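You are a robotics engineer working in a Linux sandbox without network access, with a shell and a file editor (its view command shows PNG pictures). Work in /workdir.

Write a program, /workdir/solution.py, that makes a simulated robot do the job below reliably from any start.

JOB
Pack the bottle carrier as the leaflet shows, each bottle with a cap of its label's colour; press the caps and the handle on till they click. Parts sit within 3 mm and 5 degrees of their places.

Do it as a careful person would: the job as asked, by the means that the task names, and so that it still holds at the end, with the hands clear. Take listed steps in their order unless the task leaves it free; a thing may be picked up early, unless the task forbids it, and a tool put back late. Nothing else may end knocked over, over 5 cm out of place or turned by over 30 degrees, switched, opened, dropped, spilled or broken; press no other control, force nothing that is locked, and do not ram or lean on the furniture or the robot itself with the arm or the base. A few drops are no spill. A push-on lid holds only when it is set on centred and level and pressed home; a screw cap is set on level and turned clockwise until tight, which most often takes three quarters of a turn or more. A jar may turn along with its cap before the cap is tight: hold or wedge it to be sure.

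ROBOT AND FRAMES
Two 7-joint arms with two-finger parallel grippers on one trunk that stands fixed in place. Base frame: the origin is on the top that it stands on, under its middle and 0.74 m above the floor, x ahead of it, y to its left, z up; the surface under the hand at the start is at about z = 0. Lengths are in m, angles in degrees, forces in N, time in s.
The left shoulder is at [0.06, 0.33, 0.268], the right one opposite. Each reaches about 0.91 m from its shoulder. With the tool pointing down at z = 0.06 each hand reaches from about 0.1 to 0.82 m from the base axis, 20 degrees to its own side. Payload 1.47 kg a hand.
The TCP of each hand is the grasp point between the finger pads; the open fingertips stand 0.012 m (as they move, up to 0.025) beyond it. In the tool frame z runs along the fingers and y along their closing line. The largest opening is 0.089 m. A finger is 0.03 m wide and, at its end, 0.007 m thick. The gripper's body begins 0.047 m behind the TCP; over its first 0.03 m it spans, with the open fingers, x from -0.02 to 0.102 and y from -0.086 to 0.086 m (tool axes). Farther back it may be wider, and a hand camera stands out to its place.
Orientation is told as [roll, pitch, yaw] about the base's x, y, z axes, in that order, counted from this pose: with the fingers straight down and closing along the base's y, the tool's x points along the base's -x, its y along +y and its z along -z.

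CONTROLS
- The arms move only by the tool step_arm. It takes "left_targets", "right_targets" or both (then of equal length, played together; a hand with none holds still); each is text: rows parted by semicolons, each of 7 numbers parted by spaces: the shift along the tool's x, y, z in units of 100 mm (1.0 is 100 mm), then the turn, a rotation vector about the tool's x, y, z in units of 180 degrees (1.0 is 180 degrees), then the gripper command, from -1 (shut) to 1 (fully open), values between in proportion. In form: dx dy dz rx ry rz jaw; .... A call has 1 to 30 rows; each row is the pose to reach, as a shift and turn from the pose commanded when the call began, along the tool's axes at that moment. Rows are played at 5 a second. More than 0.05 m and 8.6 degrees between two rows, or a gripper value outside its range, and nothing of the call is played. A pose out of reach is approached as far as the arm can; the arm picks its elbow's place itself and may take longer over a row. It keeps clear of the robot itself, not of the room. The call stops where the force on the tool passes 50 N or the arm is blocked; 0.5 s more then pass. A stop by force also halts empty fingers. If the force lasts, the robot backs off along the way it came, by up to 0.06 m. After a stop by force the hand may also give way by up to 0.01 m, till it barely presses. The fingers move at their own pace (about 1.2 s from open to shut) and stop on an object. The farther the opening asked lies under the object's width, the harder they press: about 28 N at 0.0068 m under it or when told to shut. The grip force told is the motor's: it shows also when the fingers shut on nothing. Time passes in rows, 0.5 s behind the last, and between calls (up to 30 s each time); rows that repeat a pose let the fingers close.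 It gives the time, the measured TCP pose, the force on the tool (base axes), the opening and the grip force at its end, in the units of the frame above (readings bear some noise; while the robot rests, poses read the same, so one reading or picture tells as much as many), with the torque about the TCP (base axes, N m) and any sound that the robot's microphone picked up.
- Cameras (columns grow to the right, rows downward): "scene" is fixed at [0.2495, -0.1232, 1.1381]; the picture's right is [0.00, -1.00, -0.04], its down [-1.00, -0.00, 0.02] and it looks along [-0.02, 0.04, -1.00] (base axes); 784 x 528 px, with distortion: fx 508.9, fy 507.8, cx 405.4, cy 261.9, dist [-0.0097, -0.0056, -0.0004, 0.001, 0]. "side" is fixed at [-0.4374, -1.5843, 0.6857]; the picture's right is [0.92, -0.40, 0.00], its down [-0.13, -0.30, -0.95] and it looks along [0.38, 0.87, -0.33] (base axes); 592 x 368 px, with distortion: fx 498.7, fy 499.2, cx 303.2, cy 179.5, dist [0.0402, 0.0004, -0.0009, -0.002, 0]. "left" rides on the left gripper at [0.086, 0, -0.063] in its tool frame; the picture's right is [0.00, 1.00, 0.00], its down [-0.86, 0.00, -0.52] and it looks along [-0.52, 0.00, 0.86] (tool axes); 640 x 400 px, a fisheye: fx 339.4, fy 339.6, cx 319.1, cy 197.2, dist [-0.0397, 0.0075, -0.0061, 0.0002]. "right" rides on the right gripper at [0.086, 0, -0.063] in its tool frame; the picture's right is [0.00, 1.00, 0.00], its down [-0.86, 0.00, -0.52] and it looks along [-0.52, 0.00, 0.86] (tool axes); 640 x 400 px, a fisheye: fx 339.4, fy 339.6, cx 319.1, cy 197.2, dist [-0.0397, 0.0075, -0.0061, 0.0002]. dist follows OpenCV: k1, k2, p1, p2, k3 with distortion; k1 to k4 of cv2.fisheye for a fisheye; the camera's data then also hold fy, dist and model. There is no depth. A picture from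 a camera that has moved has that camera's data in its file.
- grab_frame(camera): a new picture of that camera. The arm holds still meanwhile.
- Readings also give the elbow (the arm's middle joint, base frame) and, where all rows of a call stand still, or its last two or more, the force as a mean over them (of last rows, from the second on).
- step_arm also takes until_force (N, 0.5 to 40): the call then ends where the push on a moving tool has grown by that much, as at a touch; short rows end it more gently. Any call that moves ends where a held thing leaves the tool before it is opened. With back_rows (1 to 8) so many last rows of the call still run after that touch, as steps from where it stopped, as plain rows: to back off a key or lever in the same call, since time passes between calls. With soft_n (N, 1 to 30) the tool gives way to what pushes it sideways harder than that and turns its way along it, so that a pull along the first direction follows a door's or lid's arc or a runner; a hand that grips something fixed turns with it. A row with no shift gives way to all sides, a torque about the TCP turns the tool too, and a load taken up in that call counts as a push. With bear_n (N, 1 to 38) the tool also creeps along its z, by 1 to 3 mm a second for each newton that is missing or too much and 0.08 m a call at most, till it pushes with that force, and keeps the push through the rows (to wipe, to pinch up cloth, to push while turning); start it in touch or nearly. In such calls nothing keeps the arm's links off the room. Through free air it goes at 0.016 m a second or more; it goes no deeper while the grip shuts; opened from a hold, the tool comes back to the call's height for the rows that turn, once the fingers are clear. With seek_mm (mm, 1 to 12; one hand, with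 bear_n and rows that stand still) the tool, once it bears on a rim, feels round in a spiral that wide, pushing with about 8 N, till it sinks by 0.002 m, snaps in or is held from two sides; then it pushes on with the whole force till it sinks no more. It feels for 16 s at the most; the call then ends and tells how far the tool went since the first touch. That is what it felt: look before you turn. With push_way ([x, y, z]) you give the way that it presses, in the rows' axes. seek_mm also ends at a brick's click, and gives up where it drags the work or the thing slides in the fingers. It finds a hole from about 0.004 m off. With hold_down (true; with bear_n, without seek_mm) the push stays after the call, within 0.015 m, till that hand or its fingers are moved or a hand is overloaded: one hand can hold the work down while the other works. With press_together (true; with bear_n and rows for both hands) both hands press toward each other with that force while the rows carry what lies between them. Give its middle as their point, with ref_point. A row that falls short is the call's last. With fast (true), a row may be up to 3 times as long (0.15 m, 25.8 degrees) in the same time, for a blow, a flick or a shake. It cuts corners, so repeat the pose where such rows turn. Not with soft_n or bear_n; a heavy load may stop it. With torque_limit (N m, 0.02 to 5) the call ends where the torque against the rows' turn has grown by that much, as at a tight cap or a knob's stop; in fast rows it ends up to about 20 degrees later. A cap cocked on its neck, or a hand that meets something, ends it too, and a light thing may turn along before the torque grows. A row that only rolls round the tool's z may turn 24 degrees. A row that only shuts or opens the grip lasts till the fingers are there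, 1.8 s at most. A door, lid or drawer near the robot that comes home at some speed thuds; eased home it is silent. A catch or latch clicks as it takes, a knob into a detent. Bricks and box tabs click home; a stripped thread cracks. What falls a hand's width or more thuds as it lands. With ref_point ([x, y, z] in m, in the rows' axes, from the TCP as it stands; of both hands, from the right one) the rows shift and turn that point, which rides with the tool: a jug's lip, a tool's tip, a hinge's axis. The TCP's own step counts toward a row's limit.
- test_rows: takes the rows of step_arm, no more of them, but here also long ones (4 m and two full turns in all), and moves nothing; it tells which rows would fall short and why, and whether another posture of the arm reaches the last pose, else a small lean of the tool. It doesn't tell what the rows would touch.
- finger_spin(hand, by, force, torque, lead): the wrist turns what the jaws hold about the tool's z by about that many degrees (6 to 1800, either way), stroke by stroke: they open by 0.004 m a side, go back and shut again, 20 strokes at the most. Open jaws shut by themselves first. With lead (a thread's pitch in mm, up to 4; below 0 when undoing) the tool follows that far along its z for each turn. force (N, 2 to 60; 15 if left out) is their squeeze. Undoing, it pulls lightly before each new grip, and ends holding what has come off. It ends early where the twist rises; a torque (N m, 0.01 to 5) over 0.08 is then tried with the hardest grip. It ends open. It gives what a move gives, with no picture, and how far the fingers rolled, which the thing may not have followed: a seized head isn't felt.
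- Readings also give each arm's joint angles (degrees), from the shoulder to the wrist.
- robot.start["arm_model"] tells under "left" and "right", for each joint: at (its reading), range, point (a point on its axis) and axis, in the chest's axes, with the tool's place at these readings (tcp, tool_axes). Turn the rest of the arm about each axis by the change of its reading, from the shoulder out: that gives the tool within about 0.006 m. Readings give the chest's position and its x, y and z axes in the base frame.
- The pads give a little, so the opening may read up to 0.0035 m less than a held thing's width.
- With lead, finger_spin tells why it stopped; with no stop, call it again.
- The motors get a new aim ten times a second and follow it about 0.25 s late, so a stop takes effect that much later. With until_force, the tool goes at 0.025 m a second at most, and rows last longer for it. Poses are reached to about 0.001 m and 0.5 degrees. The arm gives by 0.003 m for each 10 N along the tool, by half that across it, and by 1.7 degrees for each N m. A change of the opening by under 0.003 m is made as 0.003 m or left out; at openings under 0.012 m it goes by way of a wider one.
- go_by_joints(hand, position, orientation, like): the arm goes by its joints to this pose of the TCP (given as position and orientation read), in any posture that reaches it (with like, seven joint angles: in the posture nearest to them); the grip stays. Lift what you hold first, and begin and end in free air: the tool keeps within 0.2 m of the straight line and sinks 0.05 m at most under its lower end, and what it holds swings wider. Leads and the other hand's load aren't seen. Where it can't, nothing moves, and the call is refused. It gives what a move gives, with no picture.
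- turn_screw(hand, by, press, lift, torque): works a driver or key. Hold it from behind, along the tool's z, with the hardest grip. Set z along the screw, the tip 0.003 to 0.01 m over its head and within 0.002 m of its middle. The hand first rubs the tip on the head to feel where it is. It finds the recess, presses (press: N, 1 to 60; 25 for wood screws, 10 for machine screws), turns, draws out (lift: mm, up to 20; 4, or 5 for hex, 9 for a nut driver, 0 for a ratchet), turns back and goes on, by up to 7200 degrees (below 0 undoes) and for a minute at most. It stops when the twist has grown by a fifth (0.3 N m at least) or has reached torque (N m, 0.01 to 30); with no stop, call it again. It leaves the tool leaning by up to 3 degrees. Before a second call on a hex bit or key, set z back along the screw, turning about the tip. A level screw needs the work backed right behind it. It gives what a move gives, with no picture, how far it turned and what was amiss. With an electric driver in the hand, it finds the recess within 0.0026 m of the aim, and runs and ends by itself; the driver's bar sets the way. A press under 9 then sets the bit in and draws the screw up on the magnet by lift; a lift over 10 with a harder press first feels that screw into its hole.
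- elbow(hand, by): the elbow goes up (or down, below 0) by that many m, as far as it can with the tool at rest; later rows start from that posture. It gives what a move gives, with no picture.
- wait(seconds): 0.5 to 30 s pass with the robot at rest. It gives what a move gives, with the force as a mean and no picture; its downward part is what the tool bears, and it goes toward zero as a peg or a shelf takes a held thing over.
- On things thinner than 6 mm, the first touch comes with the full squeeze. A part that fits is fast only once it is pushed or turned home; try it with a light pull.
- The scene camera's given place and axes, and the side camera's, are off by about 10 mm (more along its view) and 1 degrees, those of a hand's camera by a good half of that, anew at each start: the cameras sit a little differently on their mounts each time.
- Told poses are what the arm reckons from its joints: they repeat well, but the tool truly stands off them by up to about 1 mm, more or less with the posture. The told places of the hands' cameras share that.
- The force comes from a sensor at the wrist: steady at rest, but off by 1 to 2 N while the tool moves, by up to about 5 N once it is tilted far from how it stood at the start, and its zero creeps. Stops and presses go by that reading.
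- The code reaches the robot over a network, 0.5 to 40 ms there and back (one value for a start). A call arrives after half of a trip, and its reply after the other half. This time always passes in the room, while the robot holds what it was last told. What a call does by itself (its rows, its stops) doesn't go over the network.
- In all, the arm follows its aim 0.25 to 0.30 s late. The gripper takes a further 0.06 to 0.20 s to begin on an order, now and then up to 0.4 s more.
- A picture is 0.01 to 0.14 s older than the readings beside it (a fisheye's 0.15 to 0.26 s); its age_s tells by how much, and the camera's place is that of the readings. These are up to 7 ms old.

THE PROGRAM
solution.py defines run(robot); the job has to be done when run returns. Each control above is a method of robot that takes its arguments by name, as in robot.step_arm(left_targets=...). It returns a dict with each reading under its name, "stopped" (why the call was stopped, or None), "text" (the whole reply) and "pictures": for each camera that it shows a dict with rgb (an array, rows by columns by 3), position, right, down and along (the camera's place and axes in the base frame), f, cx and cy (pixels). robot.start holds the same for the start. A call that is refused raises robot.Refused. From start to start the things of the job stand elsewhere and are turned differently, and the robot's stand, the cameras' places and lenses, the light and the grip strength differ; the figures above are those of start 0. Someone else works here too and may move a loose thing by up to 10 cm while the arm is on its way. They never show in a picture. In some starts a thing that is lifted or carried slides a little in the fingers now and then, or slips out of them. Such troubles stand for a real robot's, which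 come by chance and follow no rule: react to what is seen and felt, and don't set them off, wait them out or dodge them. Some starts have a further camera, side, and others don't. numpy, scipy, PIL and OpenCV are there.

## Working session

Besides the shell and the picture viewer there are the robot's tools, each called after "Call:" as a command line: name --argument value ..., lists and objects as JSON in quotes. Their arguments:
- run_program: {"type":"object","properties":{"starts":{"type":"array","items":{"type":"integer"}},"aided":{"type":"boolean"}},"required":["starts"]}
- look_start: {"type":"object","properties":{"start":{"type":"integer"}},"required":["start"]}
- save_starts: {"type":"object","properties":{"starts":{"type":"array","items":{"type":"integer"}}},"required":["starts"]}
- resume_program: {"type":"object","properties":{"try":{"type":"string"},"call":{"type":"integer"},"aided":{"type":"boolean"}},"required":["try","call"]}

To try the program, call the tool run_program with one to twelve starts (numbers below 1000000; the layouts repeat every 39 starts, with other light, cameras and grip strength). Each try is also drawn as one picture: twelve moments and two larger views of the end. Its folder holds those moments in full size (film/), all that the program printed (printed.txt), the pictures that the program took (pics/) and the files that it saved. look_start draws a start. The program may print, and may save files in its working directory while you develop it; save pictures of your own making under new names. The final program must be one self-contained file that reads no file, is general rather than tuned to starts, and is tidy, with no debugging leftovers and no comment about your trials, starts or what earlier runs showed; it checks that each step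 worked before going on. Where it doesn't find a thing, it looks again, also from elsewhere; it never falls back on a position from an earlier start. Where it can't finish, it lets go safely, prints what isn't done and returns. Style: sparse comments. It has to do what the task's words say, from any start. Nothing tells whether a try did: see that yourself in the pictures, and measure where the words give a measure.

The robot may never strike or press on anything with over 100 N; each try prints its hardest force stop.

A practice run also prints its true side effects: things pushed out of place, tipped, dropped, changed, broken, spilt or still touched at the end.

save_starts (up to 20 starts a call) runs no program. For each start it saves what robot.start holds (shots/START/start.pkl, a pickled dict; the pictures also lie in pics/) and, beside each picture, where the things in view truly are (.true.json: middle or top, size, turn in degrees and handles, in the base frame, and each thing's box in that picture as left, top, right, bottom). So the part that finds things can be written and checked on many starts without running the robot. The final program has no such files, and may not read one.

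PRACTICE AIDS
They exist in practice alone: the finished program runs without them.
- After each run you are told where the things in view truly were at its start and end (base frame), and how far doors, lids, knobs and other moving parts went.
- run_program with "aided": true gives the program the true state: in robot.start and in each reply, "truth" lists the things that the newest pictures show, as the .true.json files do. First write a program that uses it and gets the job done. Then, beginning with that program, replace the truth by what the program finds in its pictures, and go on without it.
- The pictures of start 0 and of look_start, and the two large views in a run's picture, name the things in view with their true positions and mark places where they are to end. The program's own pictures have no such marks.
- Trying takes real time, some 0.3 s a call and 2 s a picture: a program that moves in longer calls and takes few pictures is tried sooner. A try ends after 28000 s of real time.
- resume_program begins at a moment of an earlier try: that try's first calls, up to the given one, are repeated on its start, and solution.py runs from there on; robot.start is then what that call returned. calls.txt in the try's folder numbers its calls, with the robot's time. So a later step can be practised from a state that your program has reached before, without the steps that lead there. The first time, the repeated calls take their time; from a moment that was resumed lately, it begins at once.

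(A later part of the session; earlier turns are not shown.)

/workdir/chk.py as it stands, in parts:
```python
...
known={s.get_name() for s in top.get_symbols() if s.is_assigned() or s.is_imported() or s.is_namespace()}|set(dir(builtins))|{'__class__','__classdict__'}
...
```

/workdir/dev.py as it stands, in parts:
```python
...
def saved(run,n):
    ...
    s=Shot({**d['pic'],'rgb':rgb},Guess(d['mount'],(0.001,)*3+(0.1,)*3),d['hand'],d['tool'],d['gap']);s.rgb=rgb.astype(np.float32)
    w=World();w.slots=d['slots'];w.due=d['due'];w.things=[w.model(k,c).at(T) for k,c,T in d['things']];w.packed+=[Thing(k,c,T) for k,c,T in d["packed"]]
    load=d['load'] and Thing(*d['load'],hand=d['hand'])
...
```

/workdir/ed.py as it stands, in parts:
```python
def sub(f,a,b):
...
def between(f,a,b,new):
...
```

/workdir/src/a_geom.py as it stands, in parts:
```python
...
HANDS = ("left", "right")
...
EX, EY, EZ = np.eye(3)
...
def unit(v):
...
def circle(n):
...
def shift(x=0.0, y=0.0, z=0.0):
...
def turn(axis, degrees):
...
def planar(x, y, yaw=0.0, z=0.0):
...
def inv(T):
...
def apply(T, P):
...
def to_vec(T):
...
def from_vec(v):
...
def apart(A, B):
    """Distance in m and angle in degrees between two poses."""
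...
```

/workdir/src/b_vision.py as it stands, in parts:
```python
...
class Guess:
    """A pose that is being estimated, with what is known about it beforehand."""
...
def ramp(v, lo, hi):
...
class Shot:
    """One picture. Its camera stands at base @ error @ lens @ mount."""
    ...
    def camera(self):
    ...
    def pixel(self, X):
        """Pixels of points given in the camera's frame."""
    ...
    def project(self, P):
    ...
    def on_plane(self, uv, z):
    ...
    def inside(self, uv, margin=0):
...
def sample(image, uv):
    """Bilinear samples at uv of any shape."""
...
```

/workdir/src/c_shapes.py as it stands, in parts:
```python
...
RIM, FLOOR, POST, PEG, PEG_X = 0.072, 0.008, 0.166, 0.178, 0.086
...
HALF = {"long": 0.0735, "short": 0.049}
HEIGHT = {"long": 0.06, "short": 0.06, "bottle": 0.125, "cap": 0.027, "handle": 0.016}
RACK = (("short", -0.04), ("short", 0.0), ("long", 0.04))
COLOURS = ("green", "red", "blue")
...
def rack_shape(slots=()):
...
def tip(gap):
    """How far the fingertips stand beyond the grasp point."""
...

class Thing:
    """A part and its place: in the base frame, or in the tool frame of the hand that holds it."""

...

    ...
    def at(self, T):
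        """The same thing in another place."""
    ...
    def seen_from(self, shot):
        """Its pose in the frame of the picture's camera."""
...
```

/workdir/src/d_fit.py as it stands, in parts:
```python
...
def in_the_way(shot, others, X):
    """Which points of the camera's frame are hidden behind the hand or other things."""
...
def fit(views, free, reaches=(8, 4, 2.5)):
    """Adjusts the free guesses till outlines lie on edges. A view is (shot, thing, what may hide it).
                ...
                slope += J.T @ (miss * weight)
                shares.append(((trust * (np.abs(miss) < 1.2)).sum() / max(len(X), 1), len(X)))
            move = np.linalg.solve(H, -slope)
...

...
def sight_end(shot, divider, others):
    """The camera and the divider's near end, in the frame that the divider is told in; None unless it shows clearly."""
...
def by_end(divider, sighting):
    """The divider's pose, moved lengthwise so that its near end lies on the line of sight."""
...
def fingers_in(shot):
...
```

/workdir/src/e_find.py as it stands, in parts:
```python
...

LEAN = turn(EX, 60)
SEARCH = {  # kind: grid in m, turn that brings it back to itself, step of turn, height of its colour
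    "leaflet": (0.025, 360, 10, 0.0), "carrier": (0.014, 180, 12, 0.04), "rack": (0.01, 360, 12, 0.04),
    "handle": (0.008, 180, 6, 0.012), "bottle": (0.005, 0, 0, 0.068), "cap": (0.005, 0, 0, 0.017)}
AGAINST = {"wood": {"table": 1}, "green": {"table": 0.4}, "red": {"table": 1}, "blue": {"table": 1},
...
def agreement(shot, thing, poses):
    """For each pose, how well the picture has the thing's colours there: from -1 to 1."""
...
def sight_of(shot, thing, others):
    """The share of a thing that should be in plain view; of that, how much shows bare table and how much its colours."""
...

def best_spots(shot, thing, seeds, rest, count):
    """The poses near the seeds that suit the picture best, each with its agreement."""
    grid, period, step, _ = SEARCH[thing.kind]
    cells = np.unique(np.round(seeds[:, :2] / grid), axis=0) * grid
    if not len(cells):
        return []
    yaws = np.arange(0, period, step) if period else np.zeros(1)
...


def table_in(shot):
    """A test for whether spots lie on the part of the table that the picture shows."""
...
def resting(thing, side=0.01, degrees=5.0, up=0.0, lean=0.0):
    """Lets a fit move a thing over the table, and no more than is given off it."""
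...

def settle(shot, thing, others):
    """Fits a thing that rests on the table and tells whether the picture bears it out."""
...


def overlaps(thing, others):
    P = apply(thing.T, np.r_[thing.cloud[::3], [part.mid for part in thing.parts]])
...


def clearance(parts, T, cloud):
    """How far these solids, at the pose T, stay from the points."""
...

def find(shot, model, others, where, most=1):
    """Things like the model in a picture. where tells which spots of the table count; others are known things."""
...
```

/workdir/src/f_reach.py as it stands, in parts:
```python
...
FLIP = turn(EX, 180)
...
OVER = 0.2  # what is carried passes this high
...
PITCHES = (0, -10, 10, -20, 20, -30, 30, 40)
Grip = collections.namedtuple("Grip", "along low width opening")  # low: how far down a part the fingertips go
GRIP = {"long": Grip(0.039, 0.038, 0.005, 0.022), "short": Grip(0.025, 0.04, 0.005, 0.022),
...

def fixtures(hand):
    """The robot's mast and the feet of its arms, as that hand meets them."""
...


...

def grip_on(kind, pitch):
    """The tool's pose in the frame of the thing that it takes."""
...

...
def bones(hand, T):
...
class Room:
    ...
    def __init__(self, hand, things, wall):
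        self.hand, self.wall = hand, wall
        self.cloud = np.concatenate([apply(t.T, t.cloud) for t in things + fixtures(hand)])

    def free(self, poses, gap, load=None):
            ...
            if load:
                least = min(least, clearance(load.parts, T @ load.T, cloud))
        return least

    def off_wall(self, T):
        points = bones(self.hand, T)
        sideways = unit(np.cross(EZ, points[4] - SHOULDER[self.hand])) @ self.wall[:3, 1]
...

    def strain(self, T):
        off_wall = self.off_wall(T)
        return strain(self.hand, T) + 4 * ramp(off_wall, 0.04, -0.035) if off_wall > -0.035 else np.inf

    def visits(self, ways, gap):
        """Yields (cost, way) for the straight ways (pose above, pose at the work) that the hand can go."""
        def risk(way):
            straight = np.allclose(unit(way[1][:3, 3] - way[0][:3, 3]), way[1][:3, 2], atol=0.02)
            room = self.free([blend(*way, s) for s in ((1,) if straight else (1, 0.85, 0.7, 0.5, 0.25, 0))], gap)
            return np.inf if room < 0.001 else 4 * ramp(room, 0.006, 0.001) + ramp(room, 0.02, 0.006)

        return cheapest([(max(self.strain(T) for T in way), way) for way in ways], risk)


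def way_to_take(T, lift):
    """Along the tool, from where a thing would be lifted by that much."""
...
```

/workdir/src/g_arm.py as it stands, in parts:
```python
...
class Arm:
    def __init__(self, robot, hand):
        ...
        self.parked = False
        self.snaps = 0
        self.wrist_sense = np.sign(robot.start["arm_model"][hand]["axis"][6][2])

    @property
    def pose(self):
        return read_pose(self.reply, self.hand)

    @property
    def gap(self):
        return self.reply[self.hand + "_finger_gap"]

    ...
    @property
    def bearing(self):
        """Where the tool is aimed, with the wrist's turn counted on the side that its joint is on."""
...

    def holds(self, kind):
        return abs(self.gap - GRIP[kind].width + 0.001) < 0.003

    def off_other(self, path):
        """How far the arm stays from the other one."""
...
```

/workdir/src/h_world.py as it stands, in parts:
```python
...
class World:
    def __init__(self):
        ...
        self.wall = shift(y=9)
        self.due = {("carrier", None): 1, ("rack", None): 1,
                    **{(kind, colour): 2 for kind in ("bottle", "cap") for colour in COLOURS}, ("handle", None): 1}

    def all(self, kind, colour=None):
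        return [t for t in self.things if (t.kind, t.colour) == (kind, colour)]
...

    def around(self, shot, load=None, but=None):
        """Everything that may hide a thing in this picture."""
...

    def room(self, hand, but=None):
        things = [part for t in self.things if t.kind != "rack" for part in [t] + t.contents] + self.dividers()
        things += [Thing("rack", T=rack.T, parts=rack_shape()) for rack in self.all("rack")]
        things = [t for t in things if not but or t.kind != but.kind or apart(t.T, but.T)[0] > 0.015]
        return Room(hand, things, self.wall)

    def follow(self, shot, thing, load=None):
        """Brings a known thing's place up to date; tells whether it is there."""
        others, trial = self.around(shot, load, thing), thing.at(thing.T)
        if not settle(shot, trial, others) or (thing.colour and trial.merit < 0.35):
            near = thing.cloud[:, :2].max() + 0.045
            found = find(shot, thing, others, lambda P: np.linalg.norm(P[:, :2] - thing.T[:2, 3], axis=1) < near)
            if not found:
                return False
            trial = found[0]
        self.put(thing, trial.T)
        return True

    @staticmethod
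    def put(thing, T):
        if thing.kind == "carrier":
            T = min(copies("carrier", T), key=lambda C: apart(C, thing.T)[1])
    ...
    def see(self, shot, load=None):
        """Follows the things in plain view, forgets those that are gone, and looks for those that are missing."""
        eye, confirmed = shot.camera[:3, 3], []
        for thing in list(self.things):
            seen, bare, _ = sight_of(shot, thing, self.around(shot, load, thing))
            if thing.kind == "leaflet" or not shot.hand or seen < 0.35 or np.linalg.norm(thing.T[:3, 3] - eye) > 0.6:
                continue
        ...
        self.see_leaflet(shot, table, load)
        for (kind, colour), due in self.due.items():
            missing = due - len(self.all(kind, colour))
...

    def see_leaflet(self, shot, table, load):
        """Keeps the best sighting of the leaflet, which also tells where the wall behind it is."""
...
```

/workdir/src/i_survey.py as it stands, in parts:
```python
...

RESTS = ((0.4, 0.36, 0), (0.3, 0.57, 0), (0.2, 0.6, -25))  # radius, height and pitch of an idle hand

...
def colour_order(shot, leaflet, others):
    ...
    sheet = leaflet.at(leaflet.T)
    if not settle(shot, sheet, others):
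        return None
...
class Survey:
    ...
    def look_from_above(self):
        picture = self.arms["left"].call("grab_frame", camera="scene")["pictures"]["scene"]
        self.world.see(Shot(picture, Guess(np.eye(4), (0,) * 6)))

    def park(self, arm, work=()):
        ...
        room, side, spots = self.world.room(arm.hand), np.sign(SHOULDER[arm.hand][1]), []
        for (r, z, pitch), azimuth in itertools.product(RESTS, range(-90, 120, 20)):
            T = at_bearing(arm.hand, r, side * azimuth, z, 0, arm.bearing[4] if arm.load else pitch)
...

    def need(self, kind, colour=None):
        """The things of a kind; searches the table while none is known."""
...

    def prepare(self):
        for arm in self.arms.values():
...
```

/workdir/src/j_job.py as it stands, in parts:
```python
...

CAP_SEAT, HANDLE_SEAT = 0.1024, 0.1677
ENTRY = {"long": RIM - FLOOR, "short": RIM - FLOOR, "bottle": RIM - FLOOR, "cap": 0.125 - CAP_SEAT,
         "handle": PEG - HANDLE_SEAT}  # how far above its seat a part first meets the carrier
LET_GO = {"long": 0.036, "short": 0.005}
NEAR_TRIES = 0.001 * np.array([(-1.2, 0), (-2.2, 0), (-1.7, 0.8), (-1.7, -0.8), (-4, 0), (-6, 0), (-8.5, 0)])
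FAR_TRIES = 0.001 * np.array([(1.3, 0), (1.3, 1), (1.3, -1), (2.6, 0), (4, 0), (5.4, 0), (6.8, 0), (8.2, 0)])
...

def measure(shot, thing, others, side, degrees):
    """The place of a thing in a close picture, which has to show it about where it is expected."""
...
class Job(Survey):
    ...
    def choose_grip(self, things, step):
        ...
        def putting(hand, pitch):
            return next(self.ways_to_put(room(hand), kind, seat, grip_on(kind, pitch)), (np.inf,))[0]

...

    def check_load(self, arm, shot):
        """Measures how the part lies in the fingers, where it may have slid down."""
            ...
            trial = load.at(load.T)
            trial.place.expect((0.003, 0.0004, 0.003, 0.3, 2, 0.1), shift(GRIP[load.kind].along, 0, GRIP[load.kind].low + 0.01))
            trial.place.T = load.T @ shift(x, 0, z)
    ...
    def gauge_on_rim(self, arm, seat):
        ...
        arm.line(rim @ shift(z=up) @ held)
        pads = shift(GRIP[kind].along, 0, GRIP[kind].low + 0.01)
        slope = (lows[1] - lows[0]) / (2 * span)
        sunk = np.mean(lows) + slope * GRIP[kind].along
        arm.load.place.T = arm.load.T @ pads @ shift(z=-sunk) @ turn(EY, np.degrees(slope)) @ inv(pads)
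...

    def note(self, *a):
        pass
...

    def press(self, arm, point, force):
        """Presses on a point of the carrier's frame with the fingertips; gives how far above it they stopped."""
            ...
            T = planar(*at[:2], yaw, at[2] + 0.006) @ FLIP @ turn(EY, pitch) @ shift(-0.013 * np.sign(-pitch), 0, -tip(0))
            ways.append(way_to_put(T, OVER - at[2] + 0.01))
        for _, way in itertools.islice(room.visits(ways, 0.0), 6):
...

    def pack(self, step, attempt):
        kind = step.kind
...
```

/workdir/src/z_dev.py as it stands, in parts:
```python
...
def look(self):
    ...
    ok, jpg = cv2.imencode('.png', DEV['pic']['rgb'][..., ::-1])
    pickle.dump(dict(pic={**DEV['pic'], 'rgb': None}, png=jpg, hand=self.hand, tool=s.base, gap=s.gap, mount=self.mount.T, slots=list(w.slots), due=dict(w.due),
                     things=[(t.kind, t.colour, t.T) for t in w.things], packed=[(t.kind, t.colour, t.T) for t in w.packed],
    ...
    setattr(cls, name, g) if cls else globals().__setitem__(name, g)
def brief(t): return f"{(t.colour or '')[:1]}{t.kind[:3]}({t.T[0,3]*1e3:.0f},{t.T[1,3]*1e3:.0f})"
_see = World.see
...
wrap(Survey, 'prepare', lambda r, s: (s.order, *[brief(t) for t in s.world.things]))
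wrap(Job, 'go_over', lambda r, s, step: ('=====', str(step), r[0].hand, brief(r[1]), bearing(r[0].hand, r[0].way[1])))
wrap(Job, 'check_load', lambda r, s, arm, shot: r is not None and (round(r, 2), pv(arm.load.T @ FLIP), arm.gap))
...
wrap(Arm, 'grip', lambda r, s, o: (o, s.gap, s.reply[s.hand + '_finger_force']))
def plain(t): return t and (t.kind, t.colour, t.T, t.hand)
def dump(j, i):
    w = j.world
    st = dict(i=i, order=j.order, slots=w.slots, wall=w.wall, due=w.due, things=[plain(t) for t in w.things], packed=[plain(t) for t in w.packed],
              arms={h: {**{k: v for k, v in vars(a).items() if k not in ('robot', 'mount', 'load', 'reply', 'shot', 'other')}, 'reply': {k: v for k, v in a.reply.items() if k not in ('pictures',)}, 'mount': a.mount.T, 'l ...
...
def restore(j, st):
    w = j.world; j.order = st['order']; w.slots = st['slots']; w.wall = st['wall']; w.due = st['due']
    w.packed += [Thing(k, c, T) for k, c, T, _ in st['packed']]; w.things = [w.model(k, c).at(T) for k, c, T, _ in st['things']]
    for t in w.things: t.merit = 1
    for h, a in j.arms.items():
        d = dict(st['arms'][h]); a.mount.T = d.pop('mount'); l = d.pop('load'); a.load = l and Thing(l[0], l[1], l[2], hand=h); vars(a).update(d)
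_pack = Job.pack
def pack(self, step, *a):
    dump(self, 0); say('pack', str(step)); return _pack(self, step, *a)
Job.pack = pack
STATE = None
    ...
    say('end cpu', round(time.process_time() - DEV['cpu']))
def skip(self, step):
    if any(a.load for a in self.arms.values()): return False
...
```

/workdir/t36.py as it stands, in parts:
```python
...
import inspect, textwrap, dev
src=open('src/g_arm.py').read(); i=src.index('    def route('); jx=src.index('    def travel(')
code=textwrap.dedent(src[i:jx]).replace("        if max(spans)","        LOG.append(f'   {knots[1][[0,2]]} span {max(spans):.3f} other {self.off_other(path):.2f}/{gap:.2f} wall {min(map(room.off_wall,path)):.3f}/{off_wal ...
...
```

```bash
cd /workdir && cp -r src src_031 && cat > e.py <<'EOF'
from ed import *
# shapes
sub('c_shapes.py', '''class Thing:
''', '''LEAN, TIP = turn(EX, 60), turn(EY, 90)
Rest = collections.namedtuple("Rest", "T width low low_next")


@functools.lru_cache
def rests_of(kind):
    """The ways to rest on the table: standing, then each tipped a quarter turn about y from the one before.

    With each go its width along y, and how low the fingertips may be before and after it is tipped back."""
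    rests = [Rest(LEAN if kind == "leaflet" else np.eye(4), 0, 0, 0)]
    if kind == "cap":
        rests += [Rest(shift(-0.0135, 0, 0.012) @ TIP, 0.024, 0.002, 0.002),
                  Rest(shift(z=0.027) @ TIP @ TIP, 0.024, 0.002, 0.002)]
    if kind == "bottle":
        rests += [Rest(shift(-0.065, 0, 0.021) @ TIP, 0.019, 0.007, 0.099)]
    if kind in HALF:
        rests += [Rest(shift(-0.03, 0, HALF[kind]) @ TIP, 0.005, 2 * HALF[kind] - 0.035, 0.03),
                  Rest(shift(0, -0.03, 0.0025) @ TIP @ turn(EZ, 90) @ TIP, 0.06, 0.0008, 2 * HALF[kind] - 0.04)]
    return rests


class Thing:
''')
sub('c_shapes.py', '''    @property
    def contents(self):''', '''    @property
    def tipped(self):
        """By how many quarter turns it is off standing."""
        return int(np.argmax([rest.T[2, :3] @ self.T[2, :3] for rest in rests_of(self.kind)]))

    @property
    def contents(self):''')
# fit
sub('d_fit.py', "shares.append(((trust * (np.abs(miss) < 1.2)).sum() / max(len(X), 1), len(X)))",
 "near = np.abs(miss) < np.maximum(1.2, 0.0004 * shot.f[0] / np.linalg.norm(X, axis=1))\n                shares.append(((trust * near).sum() / max(len(X), 1), len(X)))")
# find
sub('e_find.py', "LEAN = turn(EX, 60)\n", "")
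sub('e_find.py', '''"cap": (0.005, 0, 0, 0.017)}''', '''"cap": (0.005, 0, 0, 0.017),
    "long": (0.008, 180, 10, 0.03), "short": (0.008, 180, 10, 0.03)}''')
sub('e_find.py', '''def best_spots(shot, thing, seeds, rest, count):
    """The poses near the seeds that suit the picture best, each with its agreement."""
    grid, period, step, _ = SEARCH[thing.kind]
''', '''def best_spots(shot, thing, seeds, rest, count):
    """The poses near the seeds that suit the picture best, each with its agreement."""
    grid, period, step, _ = SEARCH[thing.kind]
    if abs(rest[2, 2]) < 0.1:
        period, step = 360, 15
''')
between('e_find.py', 'def settle(shot, thing, others):', 'def overlaps', '''def open_end_up(shot, cap):
    """A cap's inside is much darker than the table round it; its closed end is not."""
    middle = apply(cap.T, (0, 0, HEIGHT["cap"] / 2)) * (1, 1, 0)
    top, table = (np.median(sample(shot.image, shot.project(middle + P)).max(1))
                  for P in (0.004 * circle(8) + HEIGHT["cap"] * EZ, 0.03 * circle(16)))
    return top < table * {"green": 0.6, "red": 1.0, "blue": 0.9}[cap.colour]


def settle(shot, thing, others):
    """Fits a thing that rests on the table; gives its merit, how well the picture bears it out, from 0 to 1."""
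    size = shot.f[0] * SEARCH[thing.kind][0] / np.linalg.norm(thing.seen_from(shot)[:3, 3])
    reaches = (int(np.clip(size, 5, 14)), 4, 2)
    share, length = fit([(shot, thing, others)], [resting(thing)], reaches)[0]
    seen, _, match = sight_of(shot, thing, others)
    plain = share > 0.3 and length > 12 and seen > (0.3 if length > 90 and not thing.colour else 0.6)
    thing.merit = share * match * plain
    if thing.kind == "cap" and thing.tipped != 1 and open_end_up(shot, thing) != (thing.tipped == 2):
        thing.merit /= 2
    return thing.merit


''')
between('e_find.py', 'def find(shot, model', None, '''def seeds_for(shot, model, height, others, where):
    """Spots on the table where the model's colour shows and no known thing accounts for it."""
    v, u = np.nonzero(shot.looks["table" if model.kind == "leaflet" else model.colour or "wood"][::2, ::2] > 0.6)
    uv = 2.0 * np.c_[u, v]
    seeds = shot.on_plane(uv[shot.inside(uv)], height)
    seeds = seeds[np.unique(np.round(seeds[:, :2] / SEARCH[model.kind][0] * 2), axis=0, return_index=True)[1]]
    seeds = seeds[where(seeds)]
    seeds = seeds[~in_the_way(shot, others, 9 * apply(inv(shot.camera), seeds))]
    return (seeds[:, None] + 0.014 * np.r_[circle(6), [0 * EZ]]).reshape(-1, 3) if model.kind == "bottle" else seeds


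def find(shot, model, others, where, most=1, fallen=False, least=0.27):
    """Things like the model in a picture. where tells which spots of the table count; others are known things."""
    tried, found = [], []
    for k, rest in enumerate(rests_of(model.kind)[:None if fallen else 1]):
        height = apply(rest.T, model.cloud)[:, 2].mean() if k else SEARCH[model.kind][3]
        for score, T in best_spots(shot, model, seeds_for(shot, model, height, others, where), rest.T, 3 + 2 * most):
            thing = model.at(T)
            if score > 0.25 and not overlaps(thing, others):
                beside = [t for t in tried if t.merit > 0.4 and not overlaps(thing, [t])]
                if settle(shot, thing, others + beside) > least:
                    tried.append(thing)
    for thing in sorted(tried, key=lambda t: -t.merit):
        if len(found) < most and not overlaps(thing, found):
            found.append(thing)
    return found
''')
# reach
between('f_reach.py', 'Grip = collections', 'def fixtures', '''OPEN = 0.015  # how much wider than a part the fingers stand
Grip = collections.namedtuple("Grip", "along low width")  # low: how far down a part the fingertips go
GRIP = {"long": Grip([0.039], 0.038, 0.005), "short": Grip([0.025], 0.04, 0.005), "bottle": Grip([0], 0.1045, 0.019),
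        "cap": Grip([0], 0.008, 0.024), "handle": Grip([0.028, 0.06, -0.06], 0.003, 0.024)}
Hold = collections.namedtuple("Hold", "cost G width")  # G: the tool's pose in the frame of the part


''')
between('f_reach.py', 'def grip_on(kind, pitch):', 'def bearing', '''def holds_for(kind, tipped):
    """The ways to hold a part as it rests; a fallen one so that the hand can tip it back."""
    if not tipped:
        grip = GRIP[kind]
        for (rank, along), pitch in itertools.product(enumerate(grip.along), PITCHES):
            a = np.radians(pitch)
            up = grip.low + 0.008 * np.cos(a) + (0.008 if kind == "bottle" else 0.015) * abs(np.sin(a))
            G = shift(along, 0, up) @ FLIP @ turn(EY, pitch) @ shift(z=0.008 - tip(grip.width))
            yield Hold(abs(pitch) / 20 + 1.5 * rank, G, grip.width)
        return
    rest = rests_of(kind)[tipped]
    foot = apply(rest.T, Thing(kind).cloud)[:, 0].min()
    for lean, side in itertools.product((30, 45, 60, 15, 0), (1, -1)):
        a = np.radians(lean)
        ends = shift(foot + rest.low_next + 0.015 * np.cos(a), 0, rest.low + 0.015 * np.sin(a))
        tool = ends @ turn(EZ, 90 - 90 * side) @ FLIP @ turn(EY, -side * lean) @ shift(z=-tip(rest.width))
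        upright = 90 - lean if side > 0 else lean - 90
        yield Hold(lean / 60 + 3 * (not -35 < upright < 65), inv(rest.T) @ tool, rest.width)


def copies(kind, T):
    """The poses in which a thing at T looks the same and has the same side up."""
    poses = [T @ turn(EZ, a) for a in range(0, 360, 15 if kind in ("bottle", "cap") else 180)]
    return [F for F in poses if F[2, :3] @ T[2, :3] > 0.99]


''')
sub('f_reach.py', '''        self.cloud = np.concatenate([apply(t.T, t.cloud) for t in things + fixtures(hand)])
''', '''        self.goods = np.concatenate([np.zeros((1, 3))] + [apply(t.T, t.cloud) for t in things])
        self.cloud = np.concatenate([self.goods] + [apply(t.T, t.cloud) for t in fixtures(hand)])
''')
sub('f_reach.py', '''                least = min(least, clearance(load.parts, T @ load.T, cloud))
''', '''                least = min(least, clearance(load.parts, T @ load.T, cloud))
            if abs(T[2, 0]) > 0.7:
                forearm = bones(self.hand, T)[2:6]
                least = min(least, spacing(forearm, self.goods) - 0.07, forearm[:, 2].min() - 0.06)
''')
between('f_reach.py', '''    def strain(self, T):''', '''        def risk(way):''', '''    def strain(self, T):
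        """Adds the nearness of the wall and of the other arm's shoulder."""
        off_wall = self.off_wall(T)
        off_shoulder = spacing(bones(self.hand, T)[:, :2], SHOULDER[self.hand][:2] * (1, -1))
        if off_wall < -0.035 or off_shoulder < 0.16:
            return np.inf
        return strain(self.hand, T) + 4 * ramp(off_wall, 0.04, -0.035) + 4 * ramp(off_shoulder, 0.26, 0.18)

    def visits(self, ways, gap, costs=itertools.repeat(0)):
        """Yields (cost, way) for the straight ways (pose above, pose at the work) that the hand can go."""
''')
sub('f_reach.py', "cheapest([(max(self.strain(T) for T in way), way) for way in ways], risk)", "cheapest([(cost + max(map(self.strain, way)), way) for way, cost in zip(ways, costs)], risk)")
between('f_reach.py', 'def way_to_take(T, lift):', None, '''def way_down(T, lift):
    return shift(z=lift) @ T, T


def way_to_take(thing, G):
    """Along the tool to a standing part, straight down to a fallen one; from where it is lifted clear."""
    T, lift = thing.T @ G, OVER - apply(thing.T, thing.cloud)[:, 2].min()
    return way_down(T, lift) if thing.tipped else (T @ shift(z=lift / T[2, 2]), T)
''')
# arm
between('g_arm.py', '    def holds(self, kind):', '    def off_other', '''    def holds(self, width):
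        return abs(self.gap - width + 0.001) < 0.003

''')
sub('g_arm.py', "        self.snaps = 0\n", "        self.snaps = self.failures = 0\n")
# world
between('h_world.py', '        self.due = {', '    def all(', '''        self.upset = False  # whether anything has fallen
        self.due = {("carrier", None): 1, ("rack", None): 1, ("long", None): 1, ("short", None): 2,
                    **{(kind, colour): 2 for kind in ("bottle", "cap") for colour in COLOURS}, ("handle", None): 1}

''')
sub('h_world.py', '''    def around(self, shot''', '''    def supply(self, kind, colour=None):
        return self.all(kind, colour) + [t for t in self.dividers() if t.kind == kind]

    def around(self, shot''')
between('h_world.py', '''        others, trial = self.around(shot, load, thing), thing.at(thing.T)''', '    @staticmethod', '''        others, trial = self.around(shot, load, thing), thing.at(thing.T)
        twins = [t for t in others if t.kind == thing.kind]
        found = [trial] if settle(shot, trial, others) > 0.2 and not overlaps(trial, twins) else []
        doubtful = thing.tipped or trial.merit < (0.6 if self.upset else 0.35) and thing.colour
        if doubtful or not found:
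            trial.merit += 0.05
            middle, near = apply(thing.T, thing.cloud).mean(0)[:2], np.ptp(thing.cloud, axis=0).max() / 2 + 0.045
            found += find(shot, thing, others, lambda P: np.linalg.norm(P[:, :2] - middle, axis=1) < near, 1, self.upset, 0.22)
        if found:
            self.put(thing, max(found, key=lambda t: t.merit).T)
        return bool(found)

''')
between('h_world.py', '''        for (kind, colour), due in self.due.items():''', '    def see_leaflet', '''        if self.upset and shot.hand:
            self.see_slots(shot, load)
        reach = 0.62 if shot.hand else 9
        for (kind, colour), due in self.due.items():
            missing = due - len(self.all(kind, colour)) - sum(slot[0] == kind for slot in self.slots)
            if missing > 0:
                found = find(shot, self.model(kind, colour), self.around(shot, load),
                             lambda P: table(P) & (np.linalg.norm(P - eye, axis=1) < reach), missing, self.upset)
                confirmed += [self.add(thing) for thing in found]
        return confirmed

    def see_slots(self, shot, load):
        """Tells from their overhanging ends which dividers stand in the rack."""
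        for rack, slot in itertools.product(self.all("rack"), RACK):
            ends = [(s * x, slot[1], 0.062) for s in (-1, 1) for x in np.linspace(0.02, HALF[slot[0]] - 0.004, 12)]
            X = apply(rack.seen_from(shot), ends)
            rest = Thing("rack", T=rack.T, parts=rack_shape([other for other in RACK if other != slot]))
            X = X[shot.inside(shot.pixel(X)) & ~in_the_way(shot, self.around(shot, load, rack) + [rest], 9 * X)]
            if len(X) > 7 and np.linalg.norm(X[0]) < 0.45:
                self.set_slot(slot, sample(shot.looks["wood"], shot.pixel(X)).mean() > 0.3)

    def set_slot(self, slot, filled):
        if filled != (slot in self.slots):
            self.slots = [other for other in self.slots if other != slot] + [slot] * bool(filled)
            self.things = [self.model("rack", None).at(t.T) if t.kind == "rack" else t for t in self.things]

''')
sub('h_world.py', '''        if self.upset and shot.hand:
            self.see_slots(shot, load)
''', '')
sub('h_world.py', '''        eye, confirmed = shot.camera[:3, 3], []
''', '''        eye, confirmed = shot.camera[:3, 3], []
        if self.upset and shot.hand:
            self.see_slots(shot, load)
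''')
# survey
sub('i_survey.py', 'RESTS = ((0.4', 'IDLE = ((0.4'); sub('i_survey.py', 'product(RESTS,', 'product(IDLE,')
sub('i_survey.py', 'if not settle(shot, sheet, others):', 'if settle(shot, sheet, others) < 0.2:')
sub('i_survey.py', '''        self.world.see(Shot(picture, Guess(np.eye(4), (0,) * 6)))
''', '''        self.overview = Shot(picture, Guess(np.eye(4), (0,) * 6))
        self.world.see(self.overview)
''')
between('i_survey.py', '    def need(self, kind', '    def prepare', '''    def search(self, kind, colour, count):
        """Looks all over the table till so many things of a kind are known."""
        def short():
            return len(self.world.supply(kind, colour)) < count

        if short():
            for arm in self.arms.values():
                self.park(arm)
            self.look_from_above()
        for r, azimuth, hand in itertools.product((0.3, 0.62), (-45, 10, 65, -100), HANDS):
            if short():
                self.view(at_bearing(hand, r, azimuth * np.sign(SHOULDER[hand][1]), 0)[:3, 3], 0.42, [hand])

    def need(self, kind, colour=None):
        self.search(kind, colour, 1)
        if not self.world.supply(kind, colour):
            raise Trouble(f"no {Thing(kind, colour)} was found")
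        return self.world.supply(kind, colour)

''')
EOF
python e.py
cat > src/j_hands.py <<'EOF'


# ---------------------------------------------------------------- picking parts up and setting them down

CAP_SEAT, HANDLE_SEAT = 0.1024, 0.1677
LET_GO = {"long": 0.036, "short": 0.005}  # how far above its seat a divider is released


def measure(shot, thing, others, side, degrees):
    """The place of a thing in a close picture, which has to show it about where it is expected."""
    trial = thing.at(thing.T)
    share, length = fit([(shot, trial, others)], [resting(trial, side, degrees, 0.0006, 0.05)], (10, 5, 2.5))[0]
    if share < 0.3 or length < 15:
        raise Trouble(f"the {thing} is not where it was")
    return trial.T


def pads_on(load):
    """Where the fingers press on their load, in its frame."""
    return shift(*apply(inv(load.T), (0, 0, tip(load.width) - 0.01)))


class Hands(Survey):
    def ways_to_seat(self, room, kind, seat, G):
        low = shift(z=LET_GO.get(kind, 0)) @ seat
        ways = [way_down(F @ G, OVER - low[2, 3]) for F in copies(kind, low)]
        return room.visits(ways, GRIP[kind].width + 0.008 * (kind not in HALF))

    def choose_hold(self, things, step, direct):
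        """Yields an arm, a part, a hold and the way to it; if direct, such that the part can go to its seat."""
        kind, seat, ways = step.kind, self.world.one("carrier").T @ step.T, {}
        room, holds = functools.cache(self.world.room), {t: list(holds_for(kind, t.tipped)) for t in things}

        @functools.cache
        def putting(hand, i):
            G = list(holds_for(kind, 0))[i].G
            return next(self.ways_to_seat(room(hand), kind, seat, G), (np.inf,))[0]

        def taking(option):
            hand, thing, i = option
            onward, hold = putting(hand, i) if direct else 0, holds[thing][i]
            if not np.isfinite(onward):
                return np.inf
            found = room(hand, thing).visits([way_to_take(thing.at(F), hold.G) for F in copies(kind, thing.T)], hold.width + OPEN)
            cost, first = next(found, (np.inf, None))
            ways[option] = itertools.chain([first], (way for _, way in itertools.islice(found, 1)))
            return cost + onward

        options = [(hold.cost + 0.3 * arm.parked + arm.failures, (arm.hand, thing, i)) for arm in self.arms.values()
                   for thing in things if not (direct and thing.tipped) for i, hold in enumerate(holds[thing])]
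        for _, (hand, thing, i) in cheapest(options, taking):
            for way in ways[hand, thing, i]:
                yield self.arms[hand], thing, holds[thing][i], way, direct

    def go_over(self, step):
        """Brings a hand over a part for this step; gives the arm, the part, the hold and whether it is direct."""
        world = self.world
        for _ in range(5):
            self.need("carrier")
            things = self.need(step.kind, step.colour)
            choices = (itertools.islice(self.choose_hold(things, step, direct), 12) for direct in (True, False))
            for arm, thing, hold, way, direct in itertools.chain.from_iterable(choices):
                room, arm.opening = world.room(arm.hand), hold.width + OPEN
                if path := self.plan(arm, room, way[0], way[1:]):
                    break
            else:
                raise Trouble(f"no hand can take the {step}")
            arm.travel(path, room)
            before, self.checked = thing.at(way[1] @ inv(hold.G)), []
            self.look(arm)
            source = thing if thing in things and thing in world.things else world.source_of(thing)
            if source not in self.checked:
                world.forget(source)
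                continue
            poses = [F for t in world.supply(step.kind, step.colour) for F in copies(step.kind, t.T)]
            near = [F for F in poses if apart(F, before.T)[0] < 0.02 and apart(F, before.T)[1] < 20]
            if near:
                thing = thing.at(min(near, key=lambda F: apart(F, before.T)[1]))
                way = way_to_take(thing, hold.G)
                if next(world.room(arm.hand, thing).visits([way], arm.opening), None):
                    arm.way = way
                    return arm, thing, hold, direct
        raise Trouble(f"the {step} was not found where it was looked for")

    def take(self, step):
        """Lifts a part for this step; gives the arm and whether it can go straight on to the seat."""
        world, kind = self.world, step.kind
        arm, thing, hold, direct = self.go_over(step)
        back = unit(arm.way[0][:3, 3] - arm.way[1][:3, 3])
        arm.move(arm.way[0])
        arm.lower(shift(*0.04 * back) @ arm.way[1])
        shot, others = arm.look(), world.beside(thing)
        round_ = kind in ("bottle", "cap") and thing.tipped != 1
        T = measure(shot, thing, others + [fingers_in(shot)], 0.003, 0 if round_ else 2)
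        if kind in HALF and not thing.tipped:
            T = by_end(thing.at(T), sight_end(shot, thing.at(T), others + [fingers_in(shot)]))
        arm.move(shift(*0.025 * back) @ T @ hold.G)
        if thing.tipped and kind != "bottle" and arm.feel(shift(z=-0.001) @ T @ hold.G, 3, 0.005):
            arm.line(shift(z=0.0005) @ arm.pose)
        else:
            arm.lower(T @ hold.G)
        arm.grip(0)
        if not arm.holds(hold.width):
            arm.grip(hold.width + OPEN)
            raise Trouble(f"the fingers did not close on the {step}")
        held = from_vec(to_vec(inv(arm.pose) @ T @ hold.G) * (1, 0, 1, 0, 1, 0)) @ inv(hold.G)
        arm.load, arm.sighting = Thing(kind, step.colour, held, hand=arm.hand), None
        arm.load.width, arm.load.was = hold.width, thing.tipped
        world.lift(thing)
        arm.back_out()
        self.check_grip(arm)
        return arm, direct

    @staticmethod
    def check_grip(arm):
        if not arm.holds(arm.load.width):
            raise Trouble(f"the {arm.load} left the fingers")

    def let_go(self, arm, wider=0.008):
        arm.grip(arm.load.width + wider)
        arm.load = None
        arm.back_out()

    def free_spots(self, room, size):
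        """Yields (cost, spot) for places on the table with room for a part of that size."""
        spots = np.array(list(itertools.product(np.arange(0.15, 0.7, 0.035), np.arange(-0.7, 0.71, 0.035), [0])))
        on_top = table_in(self.overview)
        spots = spots[np.all([on_top(spots + d) for d in 0.12 * circle(8)], 0)]
        cloud = room.cloud[::5] * (1, 1, 0)
        space = np.array([spacing(cloud, spot) for spot in spots]) - size / 2
        costs = 4 * ramp(space, 0.1, 0.02) + 2 * np.linalg.norm(spots - (0.45, 0, 0), axis=1)
        return [(costs[i], spots[i]) for i in np.argsort(costs) if space[i] > 0.02][:40]

    def set_down(self, arm):
        """Sets the load on a free spot; one that had fallen a quarter turn nearer to standing, if the hand can."""
        world, load, room = self.world, arm.load, self.world.room(arm.hand)
        for tipped in sorted({max(load.was - 1, 0), load.was}):
            rest = rests_of(load.kind)[tipped].T
            spots = self.free_spots(room, np.ptp(apply(rest, load.cloud), axis=0)[:2].max())
            ways = [way_down(planar(x, y, yaw) @ rest @ inv(load.T), OVER) for _, (x, y, _) in spots for yaw in range(0, 360, 30)]
            visits = room.visits(ways, load.width + OPEN, [cost for cost, _ in spots for _ in range(12)])
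            for _, way in itertools.islice(visits, 10):
                if path := self.plan(arm, room, way[0], way[1:]):
                    arm.travel(path, room)
                    self.check_grip(arm)
                    arm.way = way
                    arm.feel(shift(z=0.012) @ way[1], 3) or arm.feel(shift(z=-0.004) @ way[1], 3, 0.002)
                    self.check_grip(arm)
                    world.leave(load, way[1] @ load.T)
                    return self.let_go(arm, OPEN)
        raise Trouble(f"there is no place to set the {load} down")

    def fetch(self, step):
        """Gives the arm that holds this step's part, ready for its seat; stands it up or moves it first if need be."""
        for _ in range(7):
            arm, direct = self.take(step)
            if direct:
                return arm
            self.set_down(arm)
        raise Trouble(f"the {step} could not be taken in a way that suits its seat")
EOF
cat > e.py <<'EOF'
from ed import *
sub('h_world.py', '''    def room(self, hand, but=None):
        things = [part for t in self.things if t.kind != "rack" for part in [t] + t.contents] + self.dividers()
        things += [Thing("rack", T=rack.T, parts=rack_shape()) for rack in self.all("rack")]
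        things = [t for t in things if not but or t.kind != but.kind or apart(t.T, but.T)[0] > 0.015]
        return Room(hand, things, self.wall)
''', '''    def beside(self, thing):
        """Every single part but that one."""
        things = [part for t in self.things if t.kind != "rack" for part in [t] + t.contents] + self.dividers()
        things += [Thing("rack", T=rack.T, parts=rack_shape()) for rack in self.all("rack")]
        return [t for t in things if not thing or t.kind != thing.kind or apart(t.T, thing.T)[0] > 0.015]

    def room(self, hand, but=None):
        return Room(hand, self.beside(but), self.wall)

    def source_of(self, part):
        """The known thing that a part is, or the rack that it stands in."""
        if part.kind in HALF and abs(part.T[2, 3] - FLOOR) < 0.002:
            return next(iter(self.all("rack")), None)
        return min(self.all(part.kind, part.colour), key=lambda t: apart(t.T, part.T)[0], default=None)

    def lift(self, part):
        source = self.source_of(part)
        self.due[part.kind, part.colour] -= 1
        if source.kind == "rack":
            self.set_slot(min(self.slots, key=lambda slot: abs(slot[1] - (inv(source.T) @ part.T)[1, 3])), False)
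        else:
            self.forget(source)

    def leave(self, part, T=None):
        """Notes that a part is out of the hand again: set down at T, or fallen."""
        self.due[part.kind, part.colour] += 1
        self.upset = True
        if T is not None:
            self.things.append(Thing(part.kind, part.colour, T))
''')
sub('j_hands.py', "source = thing if thing in things and thing in world.things else world.source_of(thing)\n", "source = thing if thing in loose else world.source_of(thing)\n")
sub('j_hands.py', "before, self.checked = thing.at(way[1] @ inv(hold.G)), []\n", "before, loose, self.checked = thing.at(way[1] @ inv(hold.G)), list(world.things), []\n")
import os; os.rename('src/j_job.py','src/k_job.py')
J='k_job.py'
sub(J, 'CAP_SEAT, HANDLE_SEAT = 0.1024, 0.1677\n', '')
sub(J, 'LET_GO = {"long": 0.036, "short": 0.005}\n', '')
between(J, 'def measure(shot', '    def check_load', 'class Job(Hands):\n')
sub(J, "shift(GRIP[load.kind].along, 0, GRIP[load.kind].low + 0.01))", "pads_on(load))")
sub(J, "self.ways_to_put(room", "self.ways_to_seat(room")
sub(J, "pads = shift(GRIP[kind].along, 0, GRIP[kind].low + 0.01)", "pads = pads_on(arm.load)")
sub(J, "slope * GRIP[kind].along", "slope * pads[0, 3]")
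sub(J, "ways.append(way_to_put(", "ways.append(way_down(")
between(J, '    def note(self', '    def press(', '''    def note(self, *a): pass  # dev

''')
between(J, '    def pack(self', None, '''    def press_home(self, arm, step):
        """Presses on a part in its seat till it is home, as its height or its click tells."""
        kind, snaps = step.kind, arm.snaps
        top = apply(step.T, ({"long": 0.012, "short": 0.025}.get(kind, 0), 0, HEIGHT[kind]))
        for force in (38, 40, 40) if kind in ("cap", "handle") else (8, 15, 25):
            height = self.press(arm, top, force)
            self.note("height", height, arm)  # dev
            if arm.snaps > snaps or -0.001 < height < (0.0032 if kind == "cap" else 0.005):
                return True
            if height < 0:
                return False
        raise Stuck(f"the {step} stays {1000 * height:.0f} mm too high")

    def pack(self, step, attempt):
        kind = step.kind
        arm = next((arm for arm in self.arms.values() if arm.load), None) or self.fetch(step)
        seat = self.go_to_seat(arm, step)
        snaps = arm.snaps
        if kind in HALF:
            self.slot_in(arm, seat)
        else:
            self.push_in(arm, seat, 13 if attempt else 5)
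        if kind in ("cap", "handle") and arm.snaps == snaps:
            arm.feel(shift(z=-0.014) @ arm.aim, 17, 0.001)
        self.check_grip(arm)
        self.unsure = None if kind == "bottle" or (kind == "cap" and arm.snaps > snaps) else arm
        self.world.packed.append(step)
        self.let_go(arm)

    def recover(self, step):
        """After a mishap: backs the hands out, and notes a part that has left the fingers."""
        for arm in self.arms.values():
            if arm.load:
                arm.grip(0)
            if arm.load and not arm.holds(arm.load.width):
                self.fell_at, arm.load = (arm.pose @ arm.load.T)[:3, 3], None
                print(f"{step}: it fell")
                seats = [apply(carrier.T, step.T[:3, 3]) for carrier in self.world.all("carrier")]
                if any(np.linalg.norm((self.fell_at - seat)[:2]) < 0.012 for seat in seats):
                    self.world.packed.append(step)
                    self.unsure = arm
                else:
                    self.world.leave(step)
            arm.back_out()

    def try_step(self, step, attempt):
        """Carries a step on from wherever it stands."""
        world = self.world
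        if attempt:
            self.recover(step)
        for arm in self.arms.values():
            if arm.load and (arm.load.was or attempt % 3 == 0):
                arm.failures += 1.5
                self.set_down(arm)
        if step not in world.packed:
            if self.fell_at is not None:
                point, self.fell_at = self.fell_at * (1, 1, 0), None
                self.view(point, 0.4)
                self.search(step.kind, step.colour, world.due[step.kind, step.colour])
            self.pack(step, attempt)
        if self.unsure and not self.press_home(self.unsure, step):
            world.packed.remove(step)
            world.leave(step)
            self.fell_at = apply(world.one("carrier").T, step.T[:3, 3])
            raise Trouble("it is not in its seat")
        self.unsure = self.fell_at = None

    def do(self, step):
        for attempt in range(9):
            try:
                return self.try_step(step, attempt)
            except Trouble as trouble:
                print(f"{step}: {trouble}")
        raise Stuck(f"the {step} could not be packed")

    def stand_clear(self):
        """Sets down whatever is still held and takes both arms aside."""
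        for arm in self.arms.values():
            for action in (arm.back_out, lambda: arm.load and self.set_down(arm), lambda: self.park(arm)):
                try:
                    action()
                except Trouble as trouble:
                    print(trouble)

    def work(self):
        steps = steps_for(COLOURS)
        try:
            self.prepare()
            steps = steps_for(self.order or COLOURS)
            del steps[:len(self.world.packed)]  # dev
            while steps:
                self.do(steps[0])
                steps.pop(0)
        except (Trouble, Stuck) as trouble:
            print(f"Stopped: {trouble}")
        self.stand_clear()
        print("Not done: " + ", ".join(map(str, steps)) if steps else "The carrier is packed.")


def run(robot):
    Job(robot).work()
''')
sub(J, "class Job(Hands):\n", '''class Stuck(Exception):
    """The job cannot go on."""


class Job(Hands):
    unsure = None  # the arm that has yet to press the last part home
    fell_at = None

''')
Z='z_dev.py'
sub(Z, "wrap(Job, 'go_over', lambda r, s, step: ('=====', str(step), r[0].hand, brief(r[1]), bearing(r[0].hand, r[0].way[1])))",
 "wrap(Hands, 'go_over', lambda r, s, step: ('=====', str(step), r[0].hand, brief(r[1]), 'direct' if r[3] else 'INDIRECT', bearing(r[0].hand, r[0].way[1])))\nwrap(Hands, 'set_down', lambda r, s, arm: (brief(s.world.things[-1]), arm.bearing))")
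sub(Z, '''f"{(t.colour or '')[:1]}{t.kind[:3]}({t.T[0,3]*1e3:.0f},{t.T[1,3]*1e3:.0f})"''', '''f"{(t.colour or '')[:1]}{t.kind[:3]}{'^' * t.tipped}({t.T[0,3]*1e3:.0f},{t.T[1,3]*1e3:.0f})"''')
between(Z, "def skip(self", None, '''_slot = World.set_slot
def set_slot(self, slot, filled):
    if filled != (slot in self.slots): say('slot', slot, filled)
    _slot(self, slot, filled)
World.set_slot = set_slot
DROPS = {}
_check = Hands.check_grip
def check_grip(arm):
    _check(arm)
    j = DEV['job']; key = len(j.world.packed)
    if DROPS.get(key):
        x, y, z, pitch = DROPS[key].pop(0)
        T = planar(x, y, 0, z) @ turn(EZ, bearing(arm.hand, shift(x, y))[1]) @ FLIP @ turn(EY, arm.bearing[4] + pitch)
        room = j.world.room(arm.hand); arm.travel(j.plan(arm, room, T), room); arm.grip(0.08); arm.call('wait', seconds=2); arm.grip(0); say('DEV DROP'); _check(arm)
Hands.check_grip = staticmethod(check_grip)
''')
sub(Z, "    dump(self, 0); say('pack', str(step)); return _pack(self, step, *a)\nJob.pack = pack", "    dump(self, 0); say('pack', str(step)); return _pack(self, step, *a)\nJob.try_step = pack")
sub(Z, "_pack = Job.pack\n", "_pack = Job.try_step\n")
sub(Z, "def plain(t): return t and (t.kind, t.colour, t.T, t.hand)", "def plain(t): return t and (t.kind, t.colour, t.T, (getattr(t, 'width', 0), getattr(t, 'was', 0)))")
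sub(Z, "st = dict(i=i, order", "st = dict(upset=w.upset, fell_at=j.fell_at, order")
sub(Z, "w.due = st['due']\n", "w.due = st['due']; w.upset = st.get('upset', False); j.fell_at = st.get('fell_at')\n    for k in HALF: w.due.setdefault((k, None), sum(s[0] == k for s in w.slots))\n")
sub(Z, "hand=h); vars(a).update(d)", "hand=h); vars(a).update(d)\n        if l: a.load.width, a.load.was = l[3] if isinstance(l[3], tuple) else (GRIP[l[0]].width, 0)\n    j.look_from_above()\n    for a in j.arms.values(): a.look()")
sub(Z, "gap=s.gap, mount=self.mount.T,", "gap=s.gap, upset=w.upset, mount=self.mount.T,")
EOF
python e.py; sed -i 's/w=World();w.slots=d/w=World();w.upset=d.get("upset");w.slots=d/' dev.py; ./build.sh
```

```text
unused U in surface
unused across in divider_shape
unused lean in route
unused uv in colour_order
unused x in colour_order
unused on_top in free_spots
unused cloud in free_spots
unused ok in look
2086 solution.py
```

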